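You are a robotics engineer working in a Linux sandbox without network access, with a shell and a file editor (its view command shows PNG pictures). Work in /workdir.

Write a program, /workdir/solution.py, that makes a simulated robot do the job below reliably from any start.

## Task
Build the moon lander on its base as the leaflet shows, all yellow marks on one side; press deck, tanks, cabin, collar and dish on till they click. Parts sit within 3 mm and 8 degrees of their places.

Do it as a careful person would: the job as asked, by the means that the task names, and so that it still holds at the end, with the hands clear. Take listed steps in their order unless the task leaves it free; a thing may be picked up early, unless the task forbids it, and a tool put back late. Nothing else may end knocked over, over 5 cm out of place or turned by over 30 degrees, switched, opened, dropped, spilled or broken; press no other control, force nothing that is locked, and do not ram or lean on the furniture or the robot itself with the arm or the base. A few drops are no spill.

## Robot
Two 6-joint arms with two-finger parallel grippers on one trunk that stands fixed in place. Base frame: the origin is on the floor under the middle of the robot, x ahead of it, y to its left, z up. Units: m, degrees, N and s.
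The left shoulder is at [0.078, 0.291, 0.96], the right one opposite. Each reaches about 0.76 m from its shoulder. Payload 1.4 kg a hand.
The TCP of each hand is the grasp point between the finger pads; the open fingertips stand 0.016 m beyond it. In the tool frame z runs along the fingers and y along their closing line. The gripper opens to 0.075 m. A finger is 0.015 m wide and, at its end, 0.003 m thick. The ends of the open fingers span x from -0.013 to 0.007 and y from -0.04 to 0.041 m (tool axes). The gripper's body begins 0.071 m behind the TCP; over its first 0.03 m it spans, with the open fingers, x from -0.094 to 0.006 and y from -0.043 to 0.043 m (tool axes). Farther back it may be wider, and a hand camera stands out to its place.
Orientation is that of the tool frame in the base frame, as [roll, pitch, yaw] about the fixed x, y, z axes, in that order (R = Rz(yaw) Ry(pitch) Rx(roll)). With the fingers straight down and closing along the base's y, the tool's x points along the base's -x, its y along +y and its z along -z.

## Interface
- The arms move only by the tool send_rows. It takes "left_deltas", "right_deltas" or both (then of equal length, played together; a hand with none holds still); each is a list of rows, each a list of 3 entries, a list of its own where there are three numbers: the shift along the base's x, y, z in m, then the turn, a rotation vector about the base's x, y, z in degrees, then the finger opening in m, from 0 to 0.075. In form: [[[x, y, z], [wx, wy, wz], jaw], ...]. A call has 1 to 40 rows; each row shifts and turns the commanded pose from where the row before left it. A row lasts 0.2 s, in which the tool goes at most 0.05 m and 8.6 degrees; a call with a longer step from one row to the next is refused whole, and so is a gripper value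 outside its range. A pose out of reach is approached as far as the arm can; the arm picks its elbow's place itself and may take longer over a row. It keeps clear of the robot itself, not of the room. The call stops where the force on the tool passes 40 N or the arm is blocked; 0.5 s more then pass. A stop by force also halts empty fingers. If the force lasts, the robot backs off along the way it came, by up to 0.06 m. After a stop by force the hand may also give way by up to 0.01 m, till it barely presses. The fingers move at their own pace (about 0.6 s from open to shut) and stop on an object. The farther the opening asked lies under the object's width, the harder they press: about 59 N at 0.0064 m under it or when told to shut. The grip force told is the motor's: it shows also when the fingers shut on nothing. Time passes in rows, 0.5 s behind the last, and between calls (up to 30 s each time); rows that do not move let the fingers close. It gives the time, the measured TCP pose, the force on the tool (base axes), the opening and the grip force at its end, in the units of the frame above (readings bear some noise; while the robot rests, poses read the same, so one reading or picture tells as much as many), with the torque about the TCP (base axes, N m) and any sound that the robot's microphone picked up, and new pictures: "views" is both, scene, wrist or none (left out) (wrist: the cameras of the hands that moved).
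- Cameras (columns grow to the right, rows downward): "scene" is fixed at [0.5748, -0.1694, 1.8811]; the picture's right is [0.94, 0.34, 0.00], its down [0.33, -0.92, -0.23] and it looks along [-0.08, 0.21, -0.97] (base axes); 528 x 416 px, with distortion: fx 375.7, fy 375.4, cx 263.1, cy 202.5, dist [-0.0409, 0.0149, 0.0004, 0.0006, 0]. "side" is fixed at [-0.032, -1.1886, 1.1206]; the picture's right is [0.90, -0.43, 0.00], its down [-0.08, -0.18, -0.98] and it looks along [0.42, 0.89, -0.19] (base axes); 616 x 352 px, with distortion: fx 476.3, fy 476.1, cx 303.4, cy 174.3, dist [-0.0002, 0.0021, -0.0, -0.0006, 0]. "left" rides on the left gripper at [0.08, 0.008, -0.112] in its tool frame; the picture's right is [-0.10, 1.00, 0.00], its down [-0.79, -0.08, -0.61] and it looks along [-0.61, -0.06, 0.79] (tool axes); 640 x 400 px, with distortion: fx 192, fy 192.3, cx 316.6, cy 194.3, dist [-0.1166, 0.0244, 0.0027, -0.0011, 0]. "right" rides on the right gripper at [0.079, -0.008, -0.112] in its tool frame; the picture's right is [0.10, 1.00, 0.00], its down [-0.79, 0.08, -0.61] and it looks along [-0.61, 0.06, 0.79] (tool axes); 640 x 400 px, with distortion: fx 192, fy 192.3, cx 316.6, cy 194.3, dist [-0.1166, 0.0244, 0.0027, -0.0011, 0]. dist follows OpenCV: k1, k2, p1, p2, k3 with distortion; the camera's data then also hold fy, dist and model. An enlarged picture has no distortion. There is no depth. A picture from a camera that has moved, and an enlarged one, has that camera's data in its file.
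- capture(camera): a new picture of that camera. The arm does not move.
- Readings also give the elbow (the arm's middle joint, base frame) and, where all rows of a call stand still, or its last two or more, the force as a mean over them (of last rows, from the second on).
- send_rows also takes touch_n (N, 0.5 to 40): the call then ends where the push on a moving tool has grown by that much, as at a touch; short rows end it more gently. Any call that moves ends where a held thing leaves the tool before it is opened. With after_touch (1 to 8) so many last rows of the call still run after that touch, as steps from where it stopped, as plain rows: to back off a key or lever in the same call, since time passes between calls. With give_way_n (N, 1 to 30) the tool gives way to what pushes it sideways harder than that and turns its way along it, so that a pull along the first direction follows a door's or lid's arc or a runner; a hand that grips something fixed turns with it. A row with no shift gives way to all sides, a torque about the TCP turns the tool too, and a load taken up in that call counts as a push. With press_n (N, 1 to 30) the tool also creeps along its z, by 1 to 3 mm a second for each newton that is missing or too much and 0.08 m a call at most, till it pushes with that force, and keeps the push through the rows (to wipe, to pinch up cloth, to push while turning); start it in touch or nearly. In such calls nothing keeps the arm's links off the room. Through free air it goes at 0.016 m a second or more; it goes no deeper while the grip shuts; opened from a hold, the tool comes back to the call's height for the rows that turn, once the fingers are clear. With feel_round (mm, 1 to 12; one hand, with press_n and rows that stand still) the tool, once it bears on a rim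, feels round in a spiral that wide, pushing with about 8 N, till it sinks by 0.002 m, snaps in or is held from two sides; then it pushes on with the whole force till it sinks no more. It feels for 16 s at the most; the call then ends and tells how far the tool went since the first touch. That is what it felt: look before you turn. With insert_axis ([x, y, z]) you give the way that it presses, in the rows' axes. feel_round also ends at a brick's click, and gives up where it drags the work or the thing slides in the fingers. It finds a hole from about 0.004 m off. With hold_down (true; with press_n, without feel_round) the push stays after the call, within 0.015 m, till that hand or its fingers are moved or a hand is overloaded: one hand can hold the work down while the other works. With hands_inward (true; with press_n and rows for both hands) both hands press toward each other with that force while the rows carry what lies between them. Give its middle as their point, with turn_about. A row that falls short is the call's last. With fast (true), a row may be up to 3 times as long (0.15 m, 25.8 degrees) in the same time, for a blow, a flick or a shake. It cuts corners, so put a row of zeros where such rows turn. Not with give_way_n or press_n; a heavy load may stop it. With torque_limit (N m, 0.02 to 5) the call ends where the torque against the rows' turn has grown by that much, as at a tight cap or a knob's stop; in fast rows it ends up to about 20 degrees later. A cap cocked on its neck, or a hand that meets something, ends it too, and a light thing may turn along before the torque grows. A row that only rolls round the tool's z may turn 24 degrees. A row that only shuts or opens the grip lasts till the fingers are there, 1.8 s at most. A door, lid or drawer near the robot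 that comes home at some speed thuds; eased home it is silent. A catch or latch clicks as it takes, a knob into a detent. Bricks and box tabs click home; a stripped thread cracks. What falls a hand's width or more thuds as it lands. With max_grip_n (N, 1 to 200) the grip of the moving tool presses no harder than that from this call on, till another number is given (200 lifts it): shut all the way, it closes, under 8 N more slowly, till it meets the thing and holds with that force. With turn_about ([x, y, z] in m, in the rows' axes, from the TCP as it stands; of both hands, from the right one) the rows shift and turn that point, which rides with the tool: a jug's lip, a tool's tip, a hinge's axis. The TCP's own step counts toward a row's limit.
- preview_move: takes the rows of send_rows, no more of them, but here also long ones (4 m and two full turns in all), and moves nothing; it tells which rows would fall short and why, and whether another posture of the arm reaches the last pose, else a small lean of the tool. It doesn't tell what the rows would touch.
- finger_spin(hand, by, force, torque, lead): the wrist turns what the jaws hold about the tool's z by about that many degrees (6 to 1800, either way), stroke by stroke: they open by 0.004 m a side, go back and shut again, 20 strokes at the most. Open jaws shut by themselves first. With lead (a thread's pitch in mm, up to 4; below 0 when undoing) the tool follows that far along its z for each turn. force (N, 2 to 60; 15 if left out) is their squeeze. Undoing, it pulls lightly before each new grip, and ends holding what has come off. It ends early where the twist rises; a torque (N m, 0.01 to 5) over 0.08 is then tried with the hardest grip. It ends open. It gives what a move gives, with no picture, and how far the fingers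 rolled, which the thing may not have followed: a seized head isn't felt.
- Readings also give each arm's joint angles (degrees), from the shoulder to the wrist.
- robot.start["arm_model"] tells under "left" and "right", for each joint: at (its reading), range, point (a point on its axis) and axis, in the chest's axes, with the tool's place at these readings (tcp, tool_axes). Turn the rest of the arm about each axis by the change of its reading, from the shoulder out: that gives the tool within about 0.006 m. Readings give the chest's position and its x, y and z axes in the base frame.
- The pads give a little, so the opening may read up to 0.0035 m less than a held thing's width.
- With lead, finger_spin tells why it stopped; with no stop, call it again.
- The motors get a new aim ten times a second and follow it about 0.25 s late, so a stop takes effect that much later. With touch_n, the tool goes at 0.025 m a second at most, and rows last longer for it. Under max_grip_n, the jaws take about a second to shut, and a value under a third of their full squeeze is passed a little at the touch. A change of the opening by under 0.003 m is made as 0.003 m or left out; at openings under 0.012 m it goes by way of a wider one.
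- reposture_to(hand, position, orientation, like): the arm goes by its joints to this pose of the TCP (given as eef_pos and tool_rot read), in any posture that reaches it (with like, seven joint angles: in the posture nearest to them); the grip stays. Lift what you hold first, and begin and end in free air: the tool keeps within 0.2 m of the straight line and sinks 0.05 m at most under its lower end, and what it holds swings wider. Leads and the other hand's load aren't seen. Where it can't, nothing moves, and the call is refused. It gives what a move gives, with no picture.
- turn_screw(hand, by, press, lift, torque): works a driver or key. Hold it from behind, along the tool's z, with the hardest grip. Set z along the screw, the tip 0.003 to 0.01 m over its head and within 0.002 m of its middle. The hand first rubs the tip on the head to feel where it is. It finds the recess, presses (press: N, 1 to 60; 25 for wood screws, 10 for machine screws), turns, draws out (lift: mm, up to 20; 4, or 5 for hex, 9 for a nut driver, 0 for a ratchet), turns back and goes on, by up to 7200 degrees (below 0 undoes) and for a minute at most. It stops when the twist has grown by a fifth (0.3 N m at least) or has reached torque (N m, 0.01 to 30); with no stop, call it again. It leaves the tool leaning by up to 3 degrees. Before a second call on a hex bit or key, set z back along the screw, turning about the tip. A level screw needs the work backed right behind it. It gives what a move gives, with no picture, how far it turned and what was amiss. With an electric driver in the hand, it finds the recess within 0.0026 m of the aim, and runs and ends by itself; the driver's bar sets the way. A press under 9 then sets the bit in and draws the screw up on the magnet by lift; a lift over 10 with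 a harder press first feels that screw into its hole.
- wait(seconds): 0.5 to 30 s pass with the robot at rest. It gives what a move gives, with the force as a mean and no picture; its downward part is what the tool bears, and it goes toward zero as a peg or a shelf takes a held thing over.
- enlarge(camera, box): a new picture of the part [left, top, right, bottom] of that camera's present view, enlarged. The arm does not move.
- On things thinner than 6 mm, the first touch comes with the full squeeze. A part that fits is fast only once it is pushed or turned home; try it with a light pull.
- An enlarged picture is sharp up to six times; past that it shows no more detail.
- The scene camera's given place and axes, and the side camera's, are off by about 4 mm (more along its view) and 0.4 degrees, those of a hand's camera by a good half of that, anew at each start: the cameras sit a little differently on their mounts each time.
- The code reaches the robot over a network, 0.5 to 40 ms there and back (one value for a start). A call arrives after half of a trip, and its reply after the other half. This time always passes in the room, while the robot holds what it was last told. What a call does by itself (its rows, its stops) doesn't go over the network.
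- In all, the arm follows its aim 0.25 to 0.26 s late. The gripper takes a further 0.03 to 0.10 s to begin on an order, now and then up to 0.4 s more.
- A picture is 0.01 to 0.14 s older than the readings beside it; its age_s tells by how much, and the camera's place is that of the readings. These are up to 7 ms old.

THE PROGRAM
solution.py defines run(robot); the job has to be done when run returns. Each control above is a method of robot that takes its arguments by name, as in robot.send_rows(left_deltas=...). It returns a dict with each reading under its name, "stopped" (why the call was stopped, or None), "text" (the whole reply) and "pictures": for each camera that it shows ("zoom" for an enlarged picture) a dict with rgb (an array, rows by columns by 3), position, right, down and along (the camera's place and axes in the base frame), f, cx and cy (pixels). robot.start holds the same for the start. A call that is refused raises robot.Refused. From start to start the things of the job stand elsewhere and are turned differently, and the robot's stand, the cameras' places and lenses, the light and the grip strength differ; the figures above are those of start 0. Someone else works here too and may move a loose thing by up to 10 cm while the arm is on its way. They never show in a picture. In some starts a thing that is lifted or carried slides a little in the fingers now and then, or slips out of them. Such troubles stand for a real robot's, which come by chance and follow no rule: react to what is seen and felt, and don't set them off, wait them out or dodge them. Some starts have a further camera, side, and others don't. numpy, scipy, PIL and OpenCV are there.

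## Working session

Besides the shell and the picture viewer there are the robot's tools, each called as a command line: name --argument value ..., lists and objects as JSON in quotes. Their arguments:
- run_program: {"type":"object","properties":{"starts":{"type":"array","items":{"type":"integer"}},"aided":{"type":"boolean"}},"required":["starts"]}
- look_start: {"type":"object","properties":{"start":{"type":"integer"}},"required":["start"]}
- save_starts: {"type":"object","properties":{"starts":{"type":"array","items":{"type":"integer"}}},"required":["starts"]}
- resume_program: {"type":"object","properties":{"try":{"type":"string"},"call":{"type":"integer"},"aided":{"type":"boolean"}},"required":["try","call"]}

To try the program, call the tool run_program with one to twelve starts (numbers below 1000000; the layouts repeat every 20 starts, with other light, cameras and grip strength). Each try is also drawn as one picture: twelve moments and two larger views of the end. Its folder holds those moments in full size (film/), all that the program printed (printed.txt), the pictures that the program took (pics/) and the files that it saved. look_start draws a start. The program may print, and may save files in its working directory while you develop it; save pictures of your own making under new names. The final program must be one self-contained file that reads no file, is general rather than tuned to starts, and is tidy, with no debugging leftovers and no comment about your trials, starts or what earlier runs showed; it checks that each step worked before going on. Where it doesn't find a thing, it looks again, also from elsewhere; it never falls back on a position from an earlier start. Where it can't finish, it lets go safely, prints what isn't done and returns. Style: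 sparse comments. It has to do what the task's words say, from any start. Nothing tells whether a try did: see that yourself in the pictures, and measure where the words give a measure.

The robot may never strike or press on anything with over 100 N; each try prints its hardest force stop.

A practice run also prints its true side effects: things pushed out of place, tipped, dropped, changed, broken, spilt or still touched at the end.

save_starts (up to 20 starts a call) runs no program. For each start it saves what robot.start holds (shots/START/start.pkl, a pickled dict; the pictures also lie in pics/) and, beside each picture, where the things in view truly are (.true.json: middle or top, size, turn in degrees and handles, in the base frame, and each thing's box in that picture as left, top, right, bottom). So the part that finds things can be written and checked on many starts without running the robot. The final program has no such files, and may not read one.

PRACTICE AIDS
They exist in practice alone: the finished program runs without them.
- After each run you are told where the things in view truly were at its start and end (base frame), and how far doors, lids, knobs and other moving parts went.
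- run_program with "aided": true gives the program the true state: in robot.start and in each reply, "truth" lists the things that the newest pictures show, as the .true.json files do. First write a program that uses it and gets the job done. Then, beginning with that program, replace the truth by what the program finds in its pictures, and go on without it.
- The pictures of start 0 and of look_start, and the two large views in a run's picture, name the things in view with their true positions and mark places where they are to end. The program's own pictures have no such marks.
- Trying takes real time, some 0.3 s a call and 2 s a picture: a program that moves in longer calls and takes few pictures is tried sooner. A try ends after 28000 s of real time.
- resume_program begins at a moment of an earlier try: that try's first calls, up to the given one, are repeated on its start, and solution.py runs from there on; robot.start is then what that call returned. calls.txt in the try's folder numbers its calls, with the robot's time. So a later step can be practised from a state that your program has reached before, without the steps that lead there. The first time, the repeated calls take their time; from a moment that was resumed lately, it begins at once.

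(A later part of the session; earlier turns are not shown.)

```bash
cd /workdir && wc -l src/*.py
```

```text
    88 src/a_math.py
   137 src/b_shape.py
   144 src/c_models.py
   227 src/c_parts.py
   306 src/d_view.py
   307 src/e_arm.py
   159 src/f_world.py
   273 src/g_plan.py
    57 src/h_find.py
   297 src/h_scan.py
   441 src/i_work.py
   223 src/j_job.py
  2659 total
```

```bash
cd /workdir && cat src/i_work.py | sed -n 1,420p
```

```text
# ---------------------------------------------------------------- moving and looking

class Handling:
    """Moves the arms among the things, and measures with their cameras."""

    def __init__(self, robot):
        self.robot, self.world, self.watcher = Controls(robot), None, None
        self.arms = [Arm(self.robot, name) for name in HANDS]

    def other(self, arm):
        return self.arms[self.arms[0] is arm]

    def carried(self):
        for arm in self.arms:
            if arm.part:
                arm.part.T = arm.load

    def route(self, arm, q, jaw):
        """Postures that lead to q, with the least detour that keeps clear of everything."""
        self.carried()
        things = self.world.things(arm.part) + arm_things(self.other(arm), self.other(arm).links)
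        some = [np.flatnonzero(SIDES)[k::3] for k in (0, 1)] + [SIDES == 0]
        balls = np.vstack([hand_at(np.eye(4), width, k) for width, k in zip((arm.width, jaw, jaw), some)])
        radii = np.concatenate([RADII[k] for k in some])
        if arm.part:
            points = apply(inv(arm.grip.T), arm.part.shape.sample(80))
            balls, radii = np.vstack([balls, points]), np.r_[radii, np.zeros(len(points))]
        detours = [np.array([-out, -up, 0, 0, 0, 0.0]) for out in (0, 20) for up in (0, 4, 8, 14, 22, 32)]
        best = -np.inf, None
        for first, last in sorted(itertools.product(detours, detours), key=lambda pair: abs(np.array(pair)).sum()):
            corners = [arm.links, arm.links + first, q + last, q]
            path = np.vstack([corners[:1]] + [np.linspace(a, b, int((abs(b - a) / PACE).max()) + 2)[1:]
                                              for a, b in zip(corners, corners[1:]) if (a != b).any()])
            tested = np.vstack([np.linspace(*path[:2], 6), path[2:-2], np.linspace(*path[-2:], 6)])
            at = apply(arm.pose_at(tested), balls)
            gap = np.minimum(gaps(at, radii, things, 0.03),
                             gaps(forearm(arm.side, tested), np.full(5, 0.045), things, 0.03)).min(1)
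            need = [0.7 * gap[k] + 0.25 * norm(at - at[k]).min(1) for k in (0, -1)]
            spare = (gap - np.minimum(np.min(need, 0), 0.028)).min()
            if spare > best[0]:
                best = spare, path[1:]
            if spare > -0.001:
                break
        log("  route", arm.name, "spare", round(best[0] / MM, 1), "rows", len(best[1]), first[:2], last[:2])  #DEV
        if best[0] < -0.022:
            raise Hitch(f"the {arm.name} arm finds no free way")
        return best[1]

    def park(self, arm):
        if self.watcher is arm:
            self.watcher = None
        if abs(arm.q - PARK).max() > 5:
            arm.trim = np.eye(4)
            arm.follow(self.route(arm, PARK, arm.width), hold=0)

    def travel(self, arm, T, jaw=None, alone=True):
        if alone:
            self.park(self.other(arm))
        arm.trim = np.eye(4)
        arm.follow(self.route(arm, arm.nearest(T), arm.width if jaw is None else jaw), jaw)
        arm.aim_at(arm.aim)

    def blockers(self, arm, *but):
        """What may hide something from an arm's camera, apart from its own hand."""
        things = [self.world.base, self.world.rack] + self.world.parts
        return ([(t.shape, t.T, 0.0 if t.seat is not None or not t.kind else 0.001) for t in things
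                 if t and t not in but and t is not arm.part]
                + [(shape, T, 0.001) for shape, T in self.other(arm).shapes()])

    def locate(self, arm, marks):
        """Finds where the arm's camera is; marks pairs its views with things whose places are known."""
        self.carried()
        prior, sights = arm.pose @ arm.mount, []
        for view, things in marks:
            view = copy.copy(view)
            if arm.part:
                view.riders = view.riders + [(arm.part.shape, inv(prior) @ arm.load, 0.001)]
            sights += [Sight(view, t.shape, self.blockers(arm, t), t.T) for t in things]
        found = seek(sights, prior, arm.camera_spread())
        if found.score < 0.25 or found.score * found.count < 20:
            raise Hitch(f"the {arm.name} camera does not show what it should")
        arm.learn(found.T, 4 * found.cov)
        for view, _ in marks:
            view.T = found.T

    def orient(self, arm):
        self.locate(arm, [(arm.picture(), self.world.fixtures + self.world.fitted(["deck"]))])

    def calibrate(self, arm):
        """Finds how the camera sits on the hand, by the fingers."""
        tips = np.array([[0, y * arm.width / 2, z] for y in (-1, 1) for z in (0.016, -0.02)])
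        view = arm.picture(apply(arm.pose, tips), 0.012)
        view.riders = []
        sights = [Sight(view, shape, [], T) for shape, T in hand_shapes(np.eye(4), arm.width)[:2]]
        found = fit(sights, arm.mount, spread(2.5, 0)[:, :3])
        if found.score > 0.35:
            arm.mount = found.T
        self.orient(arm)

    def inspect(self, arm, part, shift=3.0, degrees=4.0):
        """Measures a part that lies free, and gives the sights of it."""
        sights = [Sight(arm.picture(part.corners, 0.004 * shift), part.shape, self.blockers(arm, part))]
        level = angle(part.T[:3, 2], EZ) < 3 and part.kind.name != "leg"
        root = hinged(part.T, frame(p=part.centre), [shift, shift, 1 if level else 2],
                      [1 if level else degrees] * 2 + [degrees])
        found = seek(sights, part.T, root)
        if found.count >= 30:
            if found.score < 0.33:
                self.world.doubted.append(copy.copy(part))
                raise Hitch(f"the {part.kind.name} is not where it was")
            part.T = found.T
        return sights

    def search_hand(self, arm, pivot):
        """Looks for a part that has swung about the line between the pads, or rolled about its strut."""
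        part, axes = arm.part, [pivot[:3, 1]]
        if part.kind.name == "leg" and arm.grip.width < 0.007:
            axes.append(part.T[:3, :3] @ unit(ANKLE - KNEE))
        poses = [frame(turn(axis, degrees), pivot[:3, 3]) @ shifted(part.T, -pivot[:3, 3])
                 for axis in axes for degrees in range(-108, 109, 12)]
        view = arm.picture(np.vstack(apply(np.array(poses), part.shape.corners)))
        sights = [Sight(view, part.shape, self.blockers(arm))]
        return max((fit(sights, T, hinged(T, pivot, [2, 0.8, 2], 5), 1) for T in poses), key=lambda f: f.support)

    def measure_load(self, arm, sights=None):
        """Measures how the part sits in the fingers."""
        self.carried()
        part, pivot = arm.part, arm.pose @ frame(p=PAD)
        found = seek(sights or [Sight(arm.picture(part.corners, 0.008), part.shape, self.blockers(arm))],
                     part.T, hinged(part.T, pivot, [1.5, 0.8, 1.5], [2.5, 4, 2.5]))
        if found.count >= 25:
            if found.score < 0.42 and not sights:
                found = max(found, self.search_hand(arm, pivot), key=lambda f: f.score - 0.15 * (f is not found))
            if found.score < 0.3:
                raise Hitch(f"the {part.kind.name} is not seen in the hand")
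            part.T, arm.grip = found.T, replace(arm.grip, T=inv(found.T) @ arm.pose)

    def misfit(self, part, sights):
        """How far a fitted part is shifted, turned, and turned about its peg, as far as the sights show it."""
        found = fit(sights, part.T, spread(1.5, 2.5))
        log("  CHECK", part.kind.name, round(found.score, 2), found.count, np.round(part.off(found.T) / [MM, 1], 1), np.round(np.degrees(between(part.T, found.T)[3:]), 1))  #DEV
        if found.count < 60:
            return np.zeros(3)
        twist = 0 if part.kind.round else np.degrees(abs(between(part.T, found.T)[5]))
        return np.r_[part.off(found.T), twist] if found.score > 0.28 else np.full(3, np.inf)

    def close(self, arm, part, grip):
        arm.set_jaw(0)
        log("  closed on", round(arm.width / MM, 1), "of", round(grip.width / MM, 1))  #DEV
        if not grip.least < arm.width < grip.width + 0.003:
            raise Hitch(f"the fingers missed the {part.kind.name}")
        held = inv(arm.pose) @ part.T
        planned = inv(grip.T)
        held = frame(swing(held[:3, :3] @ planned[1, :3], EY)) @ held
        held = shifted(held, -apply(held @ grip.T, PAD)[1] * EY)
        arm.part, arm.grip = part, Grip(inv(held), grip.width, 0.0, grip.firm)

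    def let_go(self, arm, opening):
        self.carried()
        arm.send(np.linspace(arm.aim, arm.rest(), 7))
        arm.set_jaw(opening)
        arm.part = arm.grip = None

    def lift(self, arm, by=HOVER):
        arm.follow(arm.straight(raised(arm.pose, by)), hold=1)

    def withdraw(self, arm):
        """Takes the empty hand away, upwards or backwards, but never along the line on which its fingers close."""
        self.carried()
        things, T = self.world.things() + arm_things(self.other(arm), self.other(arm).links), arm.pose
        ways = unit(np.linspace(EZ, -T[:3, 2], 3))
        ways = ways[abs(ways @ T[:3, 1]) < 0.6]
        shifts = ways[:, None, None] * np.linspace(0.002, HOVER, 12)[:, None, None]
        gap = gaps(hand_at(T, arm.width) + shifts, RADII, things, 0.005)
        way = ways[(((0.005 - gap) ** 2).sum((1, 2)) + 2e-6 * np.arange(len(ways))).argmin()]
        log("  NOTE withdraw", np.round(((0.005 - gap) ** 2).sum((1, 2)) * 1e6), np.round(gap.min((1, 2)) / MM, 1)) if way[2] < 0.999 else 0  #DEV
        arm.follow(arm.straight(shifted(T, HOVER * way)), hold=1)


# ---------------------------------------------------------------- the steps of a plan

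TWIST = 4.5


class Steps(Handling):

    def grasp_pose(self, part, move):
        """The tool's pose for a grip; among obstacles the hand does not follow all of a part's unforeseen turn."""
        goal, shares = part.T @ move.grip.T @ frame(p=PAD), np.array([0, 0.5, 1])
        back = between(goal, move.T @ move.grip.T) * [0, 0, 0, 1, 1, 1]
        T = np.array([self.world.above_ground(U, move.opening)
                      for U in nudged(goal, np.outer(shares, back)) @ frame(p=-PAD)])
        cost = crowding(T, np.full(3, move.opening), self.world.things(part), np.zeros((1, 3, 3)))
        cost += awkward(move.arm.joints_for(T))
        return T[(np.minimum(cost, 50 - 10 * shares) + 10 * norm(back) * shares).argmin()]

    def pick(self, part, move):
        arm, part.T = move.arm, move.T
        self.travel(arm, raised(part.T @ move.grip.T, HOVER), move.opening)
        try:
            self.orient(arm)
        except Hitch:
            self.locate(arm, [(arm.picture(part.corners, 0.02), [part])])
        sights = self.inspect(arm, part)
        if part.kind.marked and reversed_marks(sights, part.T):
            part.T = part.T @ HALF_TURN
            move = replace(move, T=move.T @ HALF_TURN, grip=replace(move.grip, T=HALF_TURN @ move.grip.T))
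        for _ in range(3):
            goal = self.grasp_pose(part, move)
            tips, points = apply(goal, 0.016 * EZ), apply(part.T, part.shape.sample(200))
            top = points[norm((points - tips)[:, :2]) < move.opening / 2 + 0.012, 2].max(initial=tips[2])
            over = raised(goal, min(top - tips[2] + 0.006, HOVER - 0.004))
            arm.follow(arm.straight(over, 0.007))
            arm.settle(over, max((move.opening - move.grip.width) / 5, 0.0015), 3)
            arm.follow(arm.straight(raised(goal, 0.003), 0.007))
            self.inspect(arm, part, 1.5, 2.0)
            if arm.settle(self.grasp_pose(part, move), 0.002) < 0.0055:
                break
            log("NOTE pick again")  #DEV
        self.close(arm, part, move.grip)
        self.lift(arm)
        self.measure_load(arm)

    def set_down(self, part, move):
        arm, ground = move.arm, self.world.mat.T[2, 3]
        place = move.T @ move.grip.T @ inv(arm.grip.T)
        place = raised(place, ground - apply(place, part.shape.corners)[:, 2].min())
        self.travel(arm, raised(place @ arm.grip.T, HOVER))
        self.orient(arm)
        self.measure_load(arm)
        arm.follow(arm.straight(raised(place @ arm.grip.T, 0.004), 0.007))
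        self.sink(arm, apply(arm.load, part.shape.corners)[:, 2].min() - ground + 0.002)
        self.let_go(arm, move.opening)
        part.T = shifted(move.T, (part.centre - apply(move.T, part.shape.centre)) * [1, 1, 0])
        self.lift(arm)

    def sink(self, arm, by):
        """Lowers the hand by the shoulder alone, so that the wrist stays as it is."""
        step = -by / leverage(arm.side, arm.links, arm.pose[:3, 3])[2, 1] * np.eye(6)[1]
        arm.follow(arm.links + step * np.linspace(0, 1, int(abs(by) / 0.003) + 2)[1:, None])

    def draw_near(self, taker, giver, hold, error, within):
        """The taker measures the offered part and moves to a pose in its axes; gives the miss that is left.
        A turn of the part is put down to the giver's grip, a shift to the taker's arm."""
        part, pivot = giver.part, giver.pose @ frame(p=PAD)
        sight = Sight(taker.picture(part.corners, 0.004 * error + 0.004), part.shape, self.blockers(taker, part))
        found = seek([sight], part.T, hinged(part.T, pivot, error, error))
        if found.score < 0.33:
            raise Hitch(f"the {taker.name} camera does not show the {part.kind.name}")
        moved = apply(found.T @ inv(part.T), pivot[:3, 3]) - pivot[:3, 3]
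        taker.trim, part.T = shifted(taker.trim, -moved), shifted(found.T, -moved)
        giver.grip = replace(giver.grip, T=inv(part.T) @ giver.pose)
        if norm(between(taker.pose, part.T @ hold)[:3]) > 0.005:
            taker.follow(taker.straight(part.T @ hold, 0.006))
        return taker.settle(part.T @ hold, within, 4)

    def hand_over(self, part, move):
        taker, giver, grip = move.arm, self.other(move.arm), move.grip
        self.travel(giver, move.T @ giver.grip.T)
        self.measure_load(giver)
        self.travel(taker, backed(part.T @ grip.T), move.opening, alone=False)
        for _ in range(3):
            if all(self.draw_near(taker, giver, backed(grip.T, back), error, 0.0012 + back / 15) < 0.0055
                   for back, error in ((0.017, 5.0), (0.0, 1.5), (0.0, 1.0))):
                break
            log("NOTE hand over again")  #DEV
        self.close(taker, part, grip)
        giver.part = None
        self.let_go(giver, giver.grip.width + 0.008)
        giver.follow(giver.straight(backed(giver.pose)), hold=0)
        self.park(giver)
        self.measure_load(taker)

    def post_watcher(self, holder, seat):
        """Has the free arm look on from the side."""
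        arm = self.other(holder)
        T = vantage(arm, holder, seat, self.world)
        try:
            if T is not None:
                self.travel(arm, T, alone=False)
                self.orient(arm)
                self.watcher = arm
        except Hitch:
            self.park(arm)

    def watch(self, worker, part, seat):
        """Close views of a part and its seat from both arms, each camera placed by what carries the seat."""
        self.carried()
        carrier, sights = self.world.carrier(part.kind), []
        socket = apply(part.T, part.shape.corners[norm(part.shape.corners[:, :2]) < 0.07])
        near = [carrier] + ([self.world.carrier(carrier.kind)] if carrier.kind and carrier.kind.round else [])
        built = [self.world.base] + [thing for thing in self.world.fitted() if thing is not part]
        for arm in filter(None, (worker, self.watcher)):
            view = arm.picture(np.vstack([socket, seat[:3, 3]]), 0.016 if arm is worker else 0.03)
            wide = [] if carrier.kind else [(arm.picture(), self.world.fixtures)]
            for marks in (near, built):
                with contextlib.suppress(Hitch):
                    self.locate(arm, [(view, marks)] + wide)
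                    sights.append(Sight(view, part.shape, self.blockers(arm, part)))
                    break
        if not sights:
            raise Hitch(f"no camera shows the seat of the {part.kind.name}")
        return sights

    def study(self, arm, seat):
        """The pose of the part in the hand, in the axes of its seat."""
        self.measure_load(arm, self.watch(arm, arm.part, seat))
        found = inv(seat) @ arm.load
        log("  STUDY", np.round(found[:3, 3] / MM, 2), np.round(np.degrees(rotvec(found[:3, :3])), 1), "F", arm.force, "grip", np.round(arm.grip.T[:3, 3] / MM, 1))  #DEV
        return found

    def align(self, arm, seat, aside):
        """Brings the socket to where lowering the shoulder takes it onto the peg, or a little aside."""
        kind = arm.part.kind
        top = apply(seat, kind.peg * EZ) + aside
        for attempt in range(14):
            found = self.study(arm, seat)
            mouth = arm.load[:3, 3]
            J = leverage(arm.side, arm.links, mouth)[:3, :3]
            slant = J[:, 1] / J[2, 1]
            height = mouth[2] - top[2]
            miss = (mouth - top - (height + 0.0007) * slant)[:2]
            turned = np.degrees(norm(rotvec(found[:3, :3])[:2 if kind.round else 3]))
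            log("  miss", np.round(miss / MM, 2), "height", round(height / MM, 1), "turned", round(turned, 1))  #DEV
            if norm(miss) < (0.8 + 0.06 * attempt) * MM and turned < 2 + 0.15 * attempt and height < 0.012:
                break
            goal = shifted(seat, top - seat[:3, 3] + 0.007 * slant) @ arm.grip.T
            if height > 0.016 or turned > 1.8 + 0.15 * attempt:
                arm.follow(arm.straight(raised(goal, 0.002), 0.006))
                continue
            flat = J[:2] - np.outer(slant[:2], J[2])
            step = np.zeros(6)
            step[[0, 2]] = np.linalg.solve(flat[:, [0, 2]], -miss)
            step[:3] *= norm(flat.T) * abs(step[:3]) > 0.0004
            after = height + J[2] @ step[:3]
            if not 0.0025 < after < 0.011:
                step[1] = (0.007 - after) / J[2, 1]
            arm.follow([arm.links + step])
        return height

    def engage(self, arm, seat):
        """Lowers the socket onto its peg. It is aimed short, as the wrist lets it slide on till it drops in."""
        kind = arm.part.kind
        slide = sliding(arm.side, arm.links, arm.load[:3, 3])
        for extra in (0, 1.2, -1.2, 0, 2.2, -2.2):
            by = self.align(arm, seat, -(2.8 * slide + extra * unit(slide)) * MM) + min(kind.peg, 0.008)
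            for step in range(4):
                if step % 2 and above < 0.0022 and norm(aside) < 0.002:
                    self.push(arm, seat, (6,))
                else:
                    self.sink(arm, by)
                found = self.study(arm, seat)
                aside, above = seat[:3, :2] @ found[:2, 3], found[2, 3] - kind.peg
                log("  NOTE sunk", step, "along", round(aside @ unit(slide) / MM, 1), "across", round(np.cross(aside, unit(slide))[2] / MM, 1), "above", round(above / MM, 1), "slide", round(norm(slide), 2))  #DEV
                if above < -0.0015 and norm(aside) < (0.006 if kind.name == "bell" else 0.0027):
                    return found
                coming = np.clip(aside @ unit(slide), -0.007 * norm(slide), 0) * unit(slide)
                if norm(aside - coming) > 0.0018 + max(above - 0.001, 0) * 0.5:
                    break
                by = max(above, 0) + 0.007
            self.sink(arm, min(above, 0) - 0.012)
        raise Hitch(f"the {kind.name} does not find its peg")

    def push(self, arm, seat, forces):
        """Aims the part at its seat, and then past it with each force in turn, till it clicks."""
        mouth, clicks = apply(inv(arm.pose), arm.load[:3, 3]), self.robot.clicks
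        q = arm.trimmed(shifted(arm.load, seat[:3, 3] - arm.load[:3, 3]) @ arm.grip.T, mouth, 180)
        lead = q + arm.drag.mean(0) + np.ptp(arm.drag, axis=0) / 2 * np.eye(6)[1]
        past = windup(arm.side, q, seat[:3, 3], -EZ)
        aims, reached = list(np.linspace(arm.aim, lead, 4)[1:]), 0
        for force in forces:
            aims += [lead + f * past for f in [*np.arange(reached, force, 2.5), force, force]]
            try:
                arm.send(aims)
            except Stop:
                return
            log("  pushed", force, "F", arm.force)  #DEV
            aims, reached = [], force
            if self.robot.clicks > clicks:
                break
        arm.send([lead + f * past for f in np.linspace(reached, 1, int(reached / 6) + 2)[1:]])

    def drive_home(self, arm, seat):
        kind, clicks = arm.part.kind, self.robot.clicks
        if self.engage(arm, seat)[2, 3] > 0.014:
            arm.follow(arm.straight(raised(seat, 0.004) @ arm.grip.T, 0.004))
            self.study(arm, seat)
        for force, drop in ((4, 0.0013), (8, 0.0013), (12, min(kind.peg / 2, 0.005))):
            if self.robot.clicks == clicks:
                self.push(arm, seat, (13, 19, 25, 31) if kind.clicks else (force,))
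            height = self.study(arm, seat)[2, 3]
            if self.robot.clicks > clicks if kind.clicks else height < drop:
                return
        raise Hitch(f"the {kind.name} does not go home")

    def straighten(self, arm, part, pose, grip):
        """Takes hold again of a part that has turned on its peg, and turns it back."""
        seat = part.T
        for goal in (shifted(pose, (arm.pose - pose)[:3, 3] / 2), pose):
            arm.follow(arm.straight(goal))
            arm.settle(goal, 0.0012)
        self.close(arm, part, grip)
        part.seat = None
        self.study(arm, seat)
        arm.settle(seat @ arm.grip.T, 0.002, 2)
        self.study(arm, seat)
        self.push(arm, seat, (4,))

    def release(self, part, move):
        """Lets go of a part on its seat, and makes sure that the fingers have not moved it."""
        arm = move.arm
        for tries_left in (2, 1, 0):
            pose, grip = arm.pose, arm.grip
            self.let_go(arm, move.opening)
            part.T, part.seat = move.T, move.seat
            self.withdraw(arm)
            if part.kind.clicks:
                return
```

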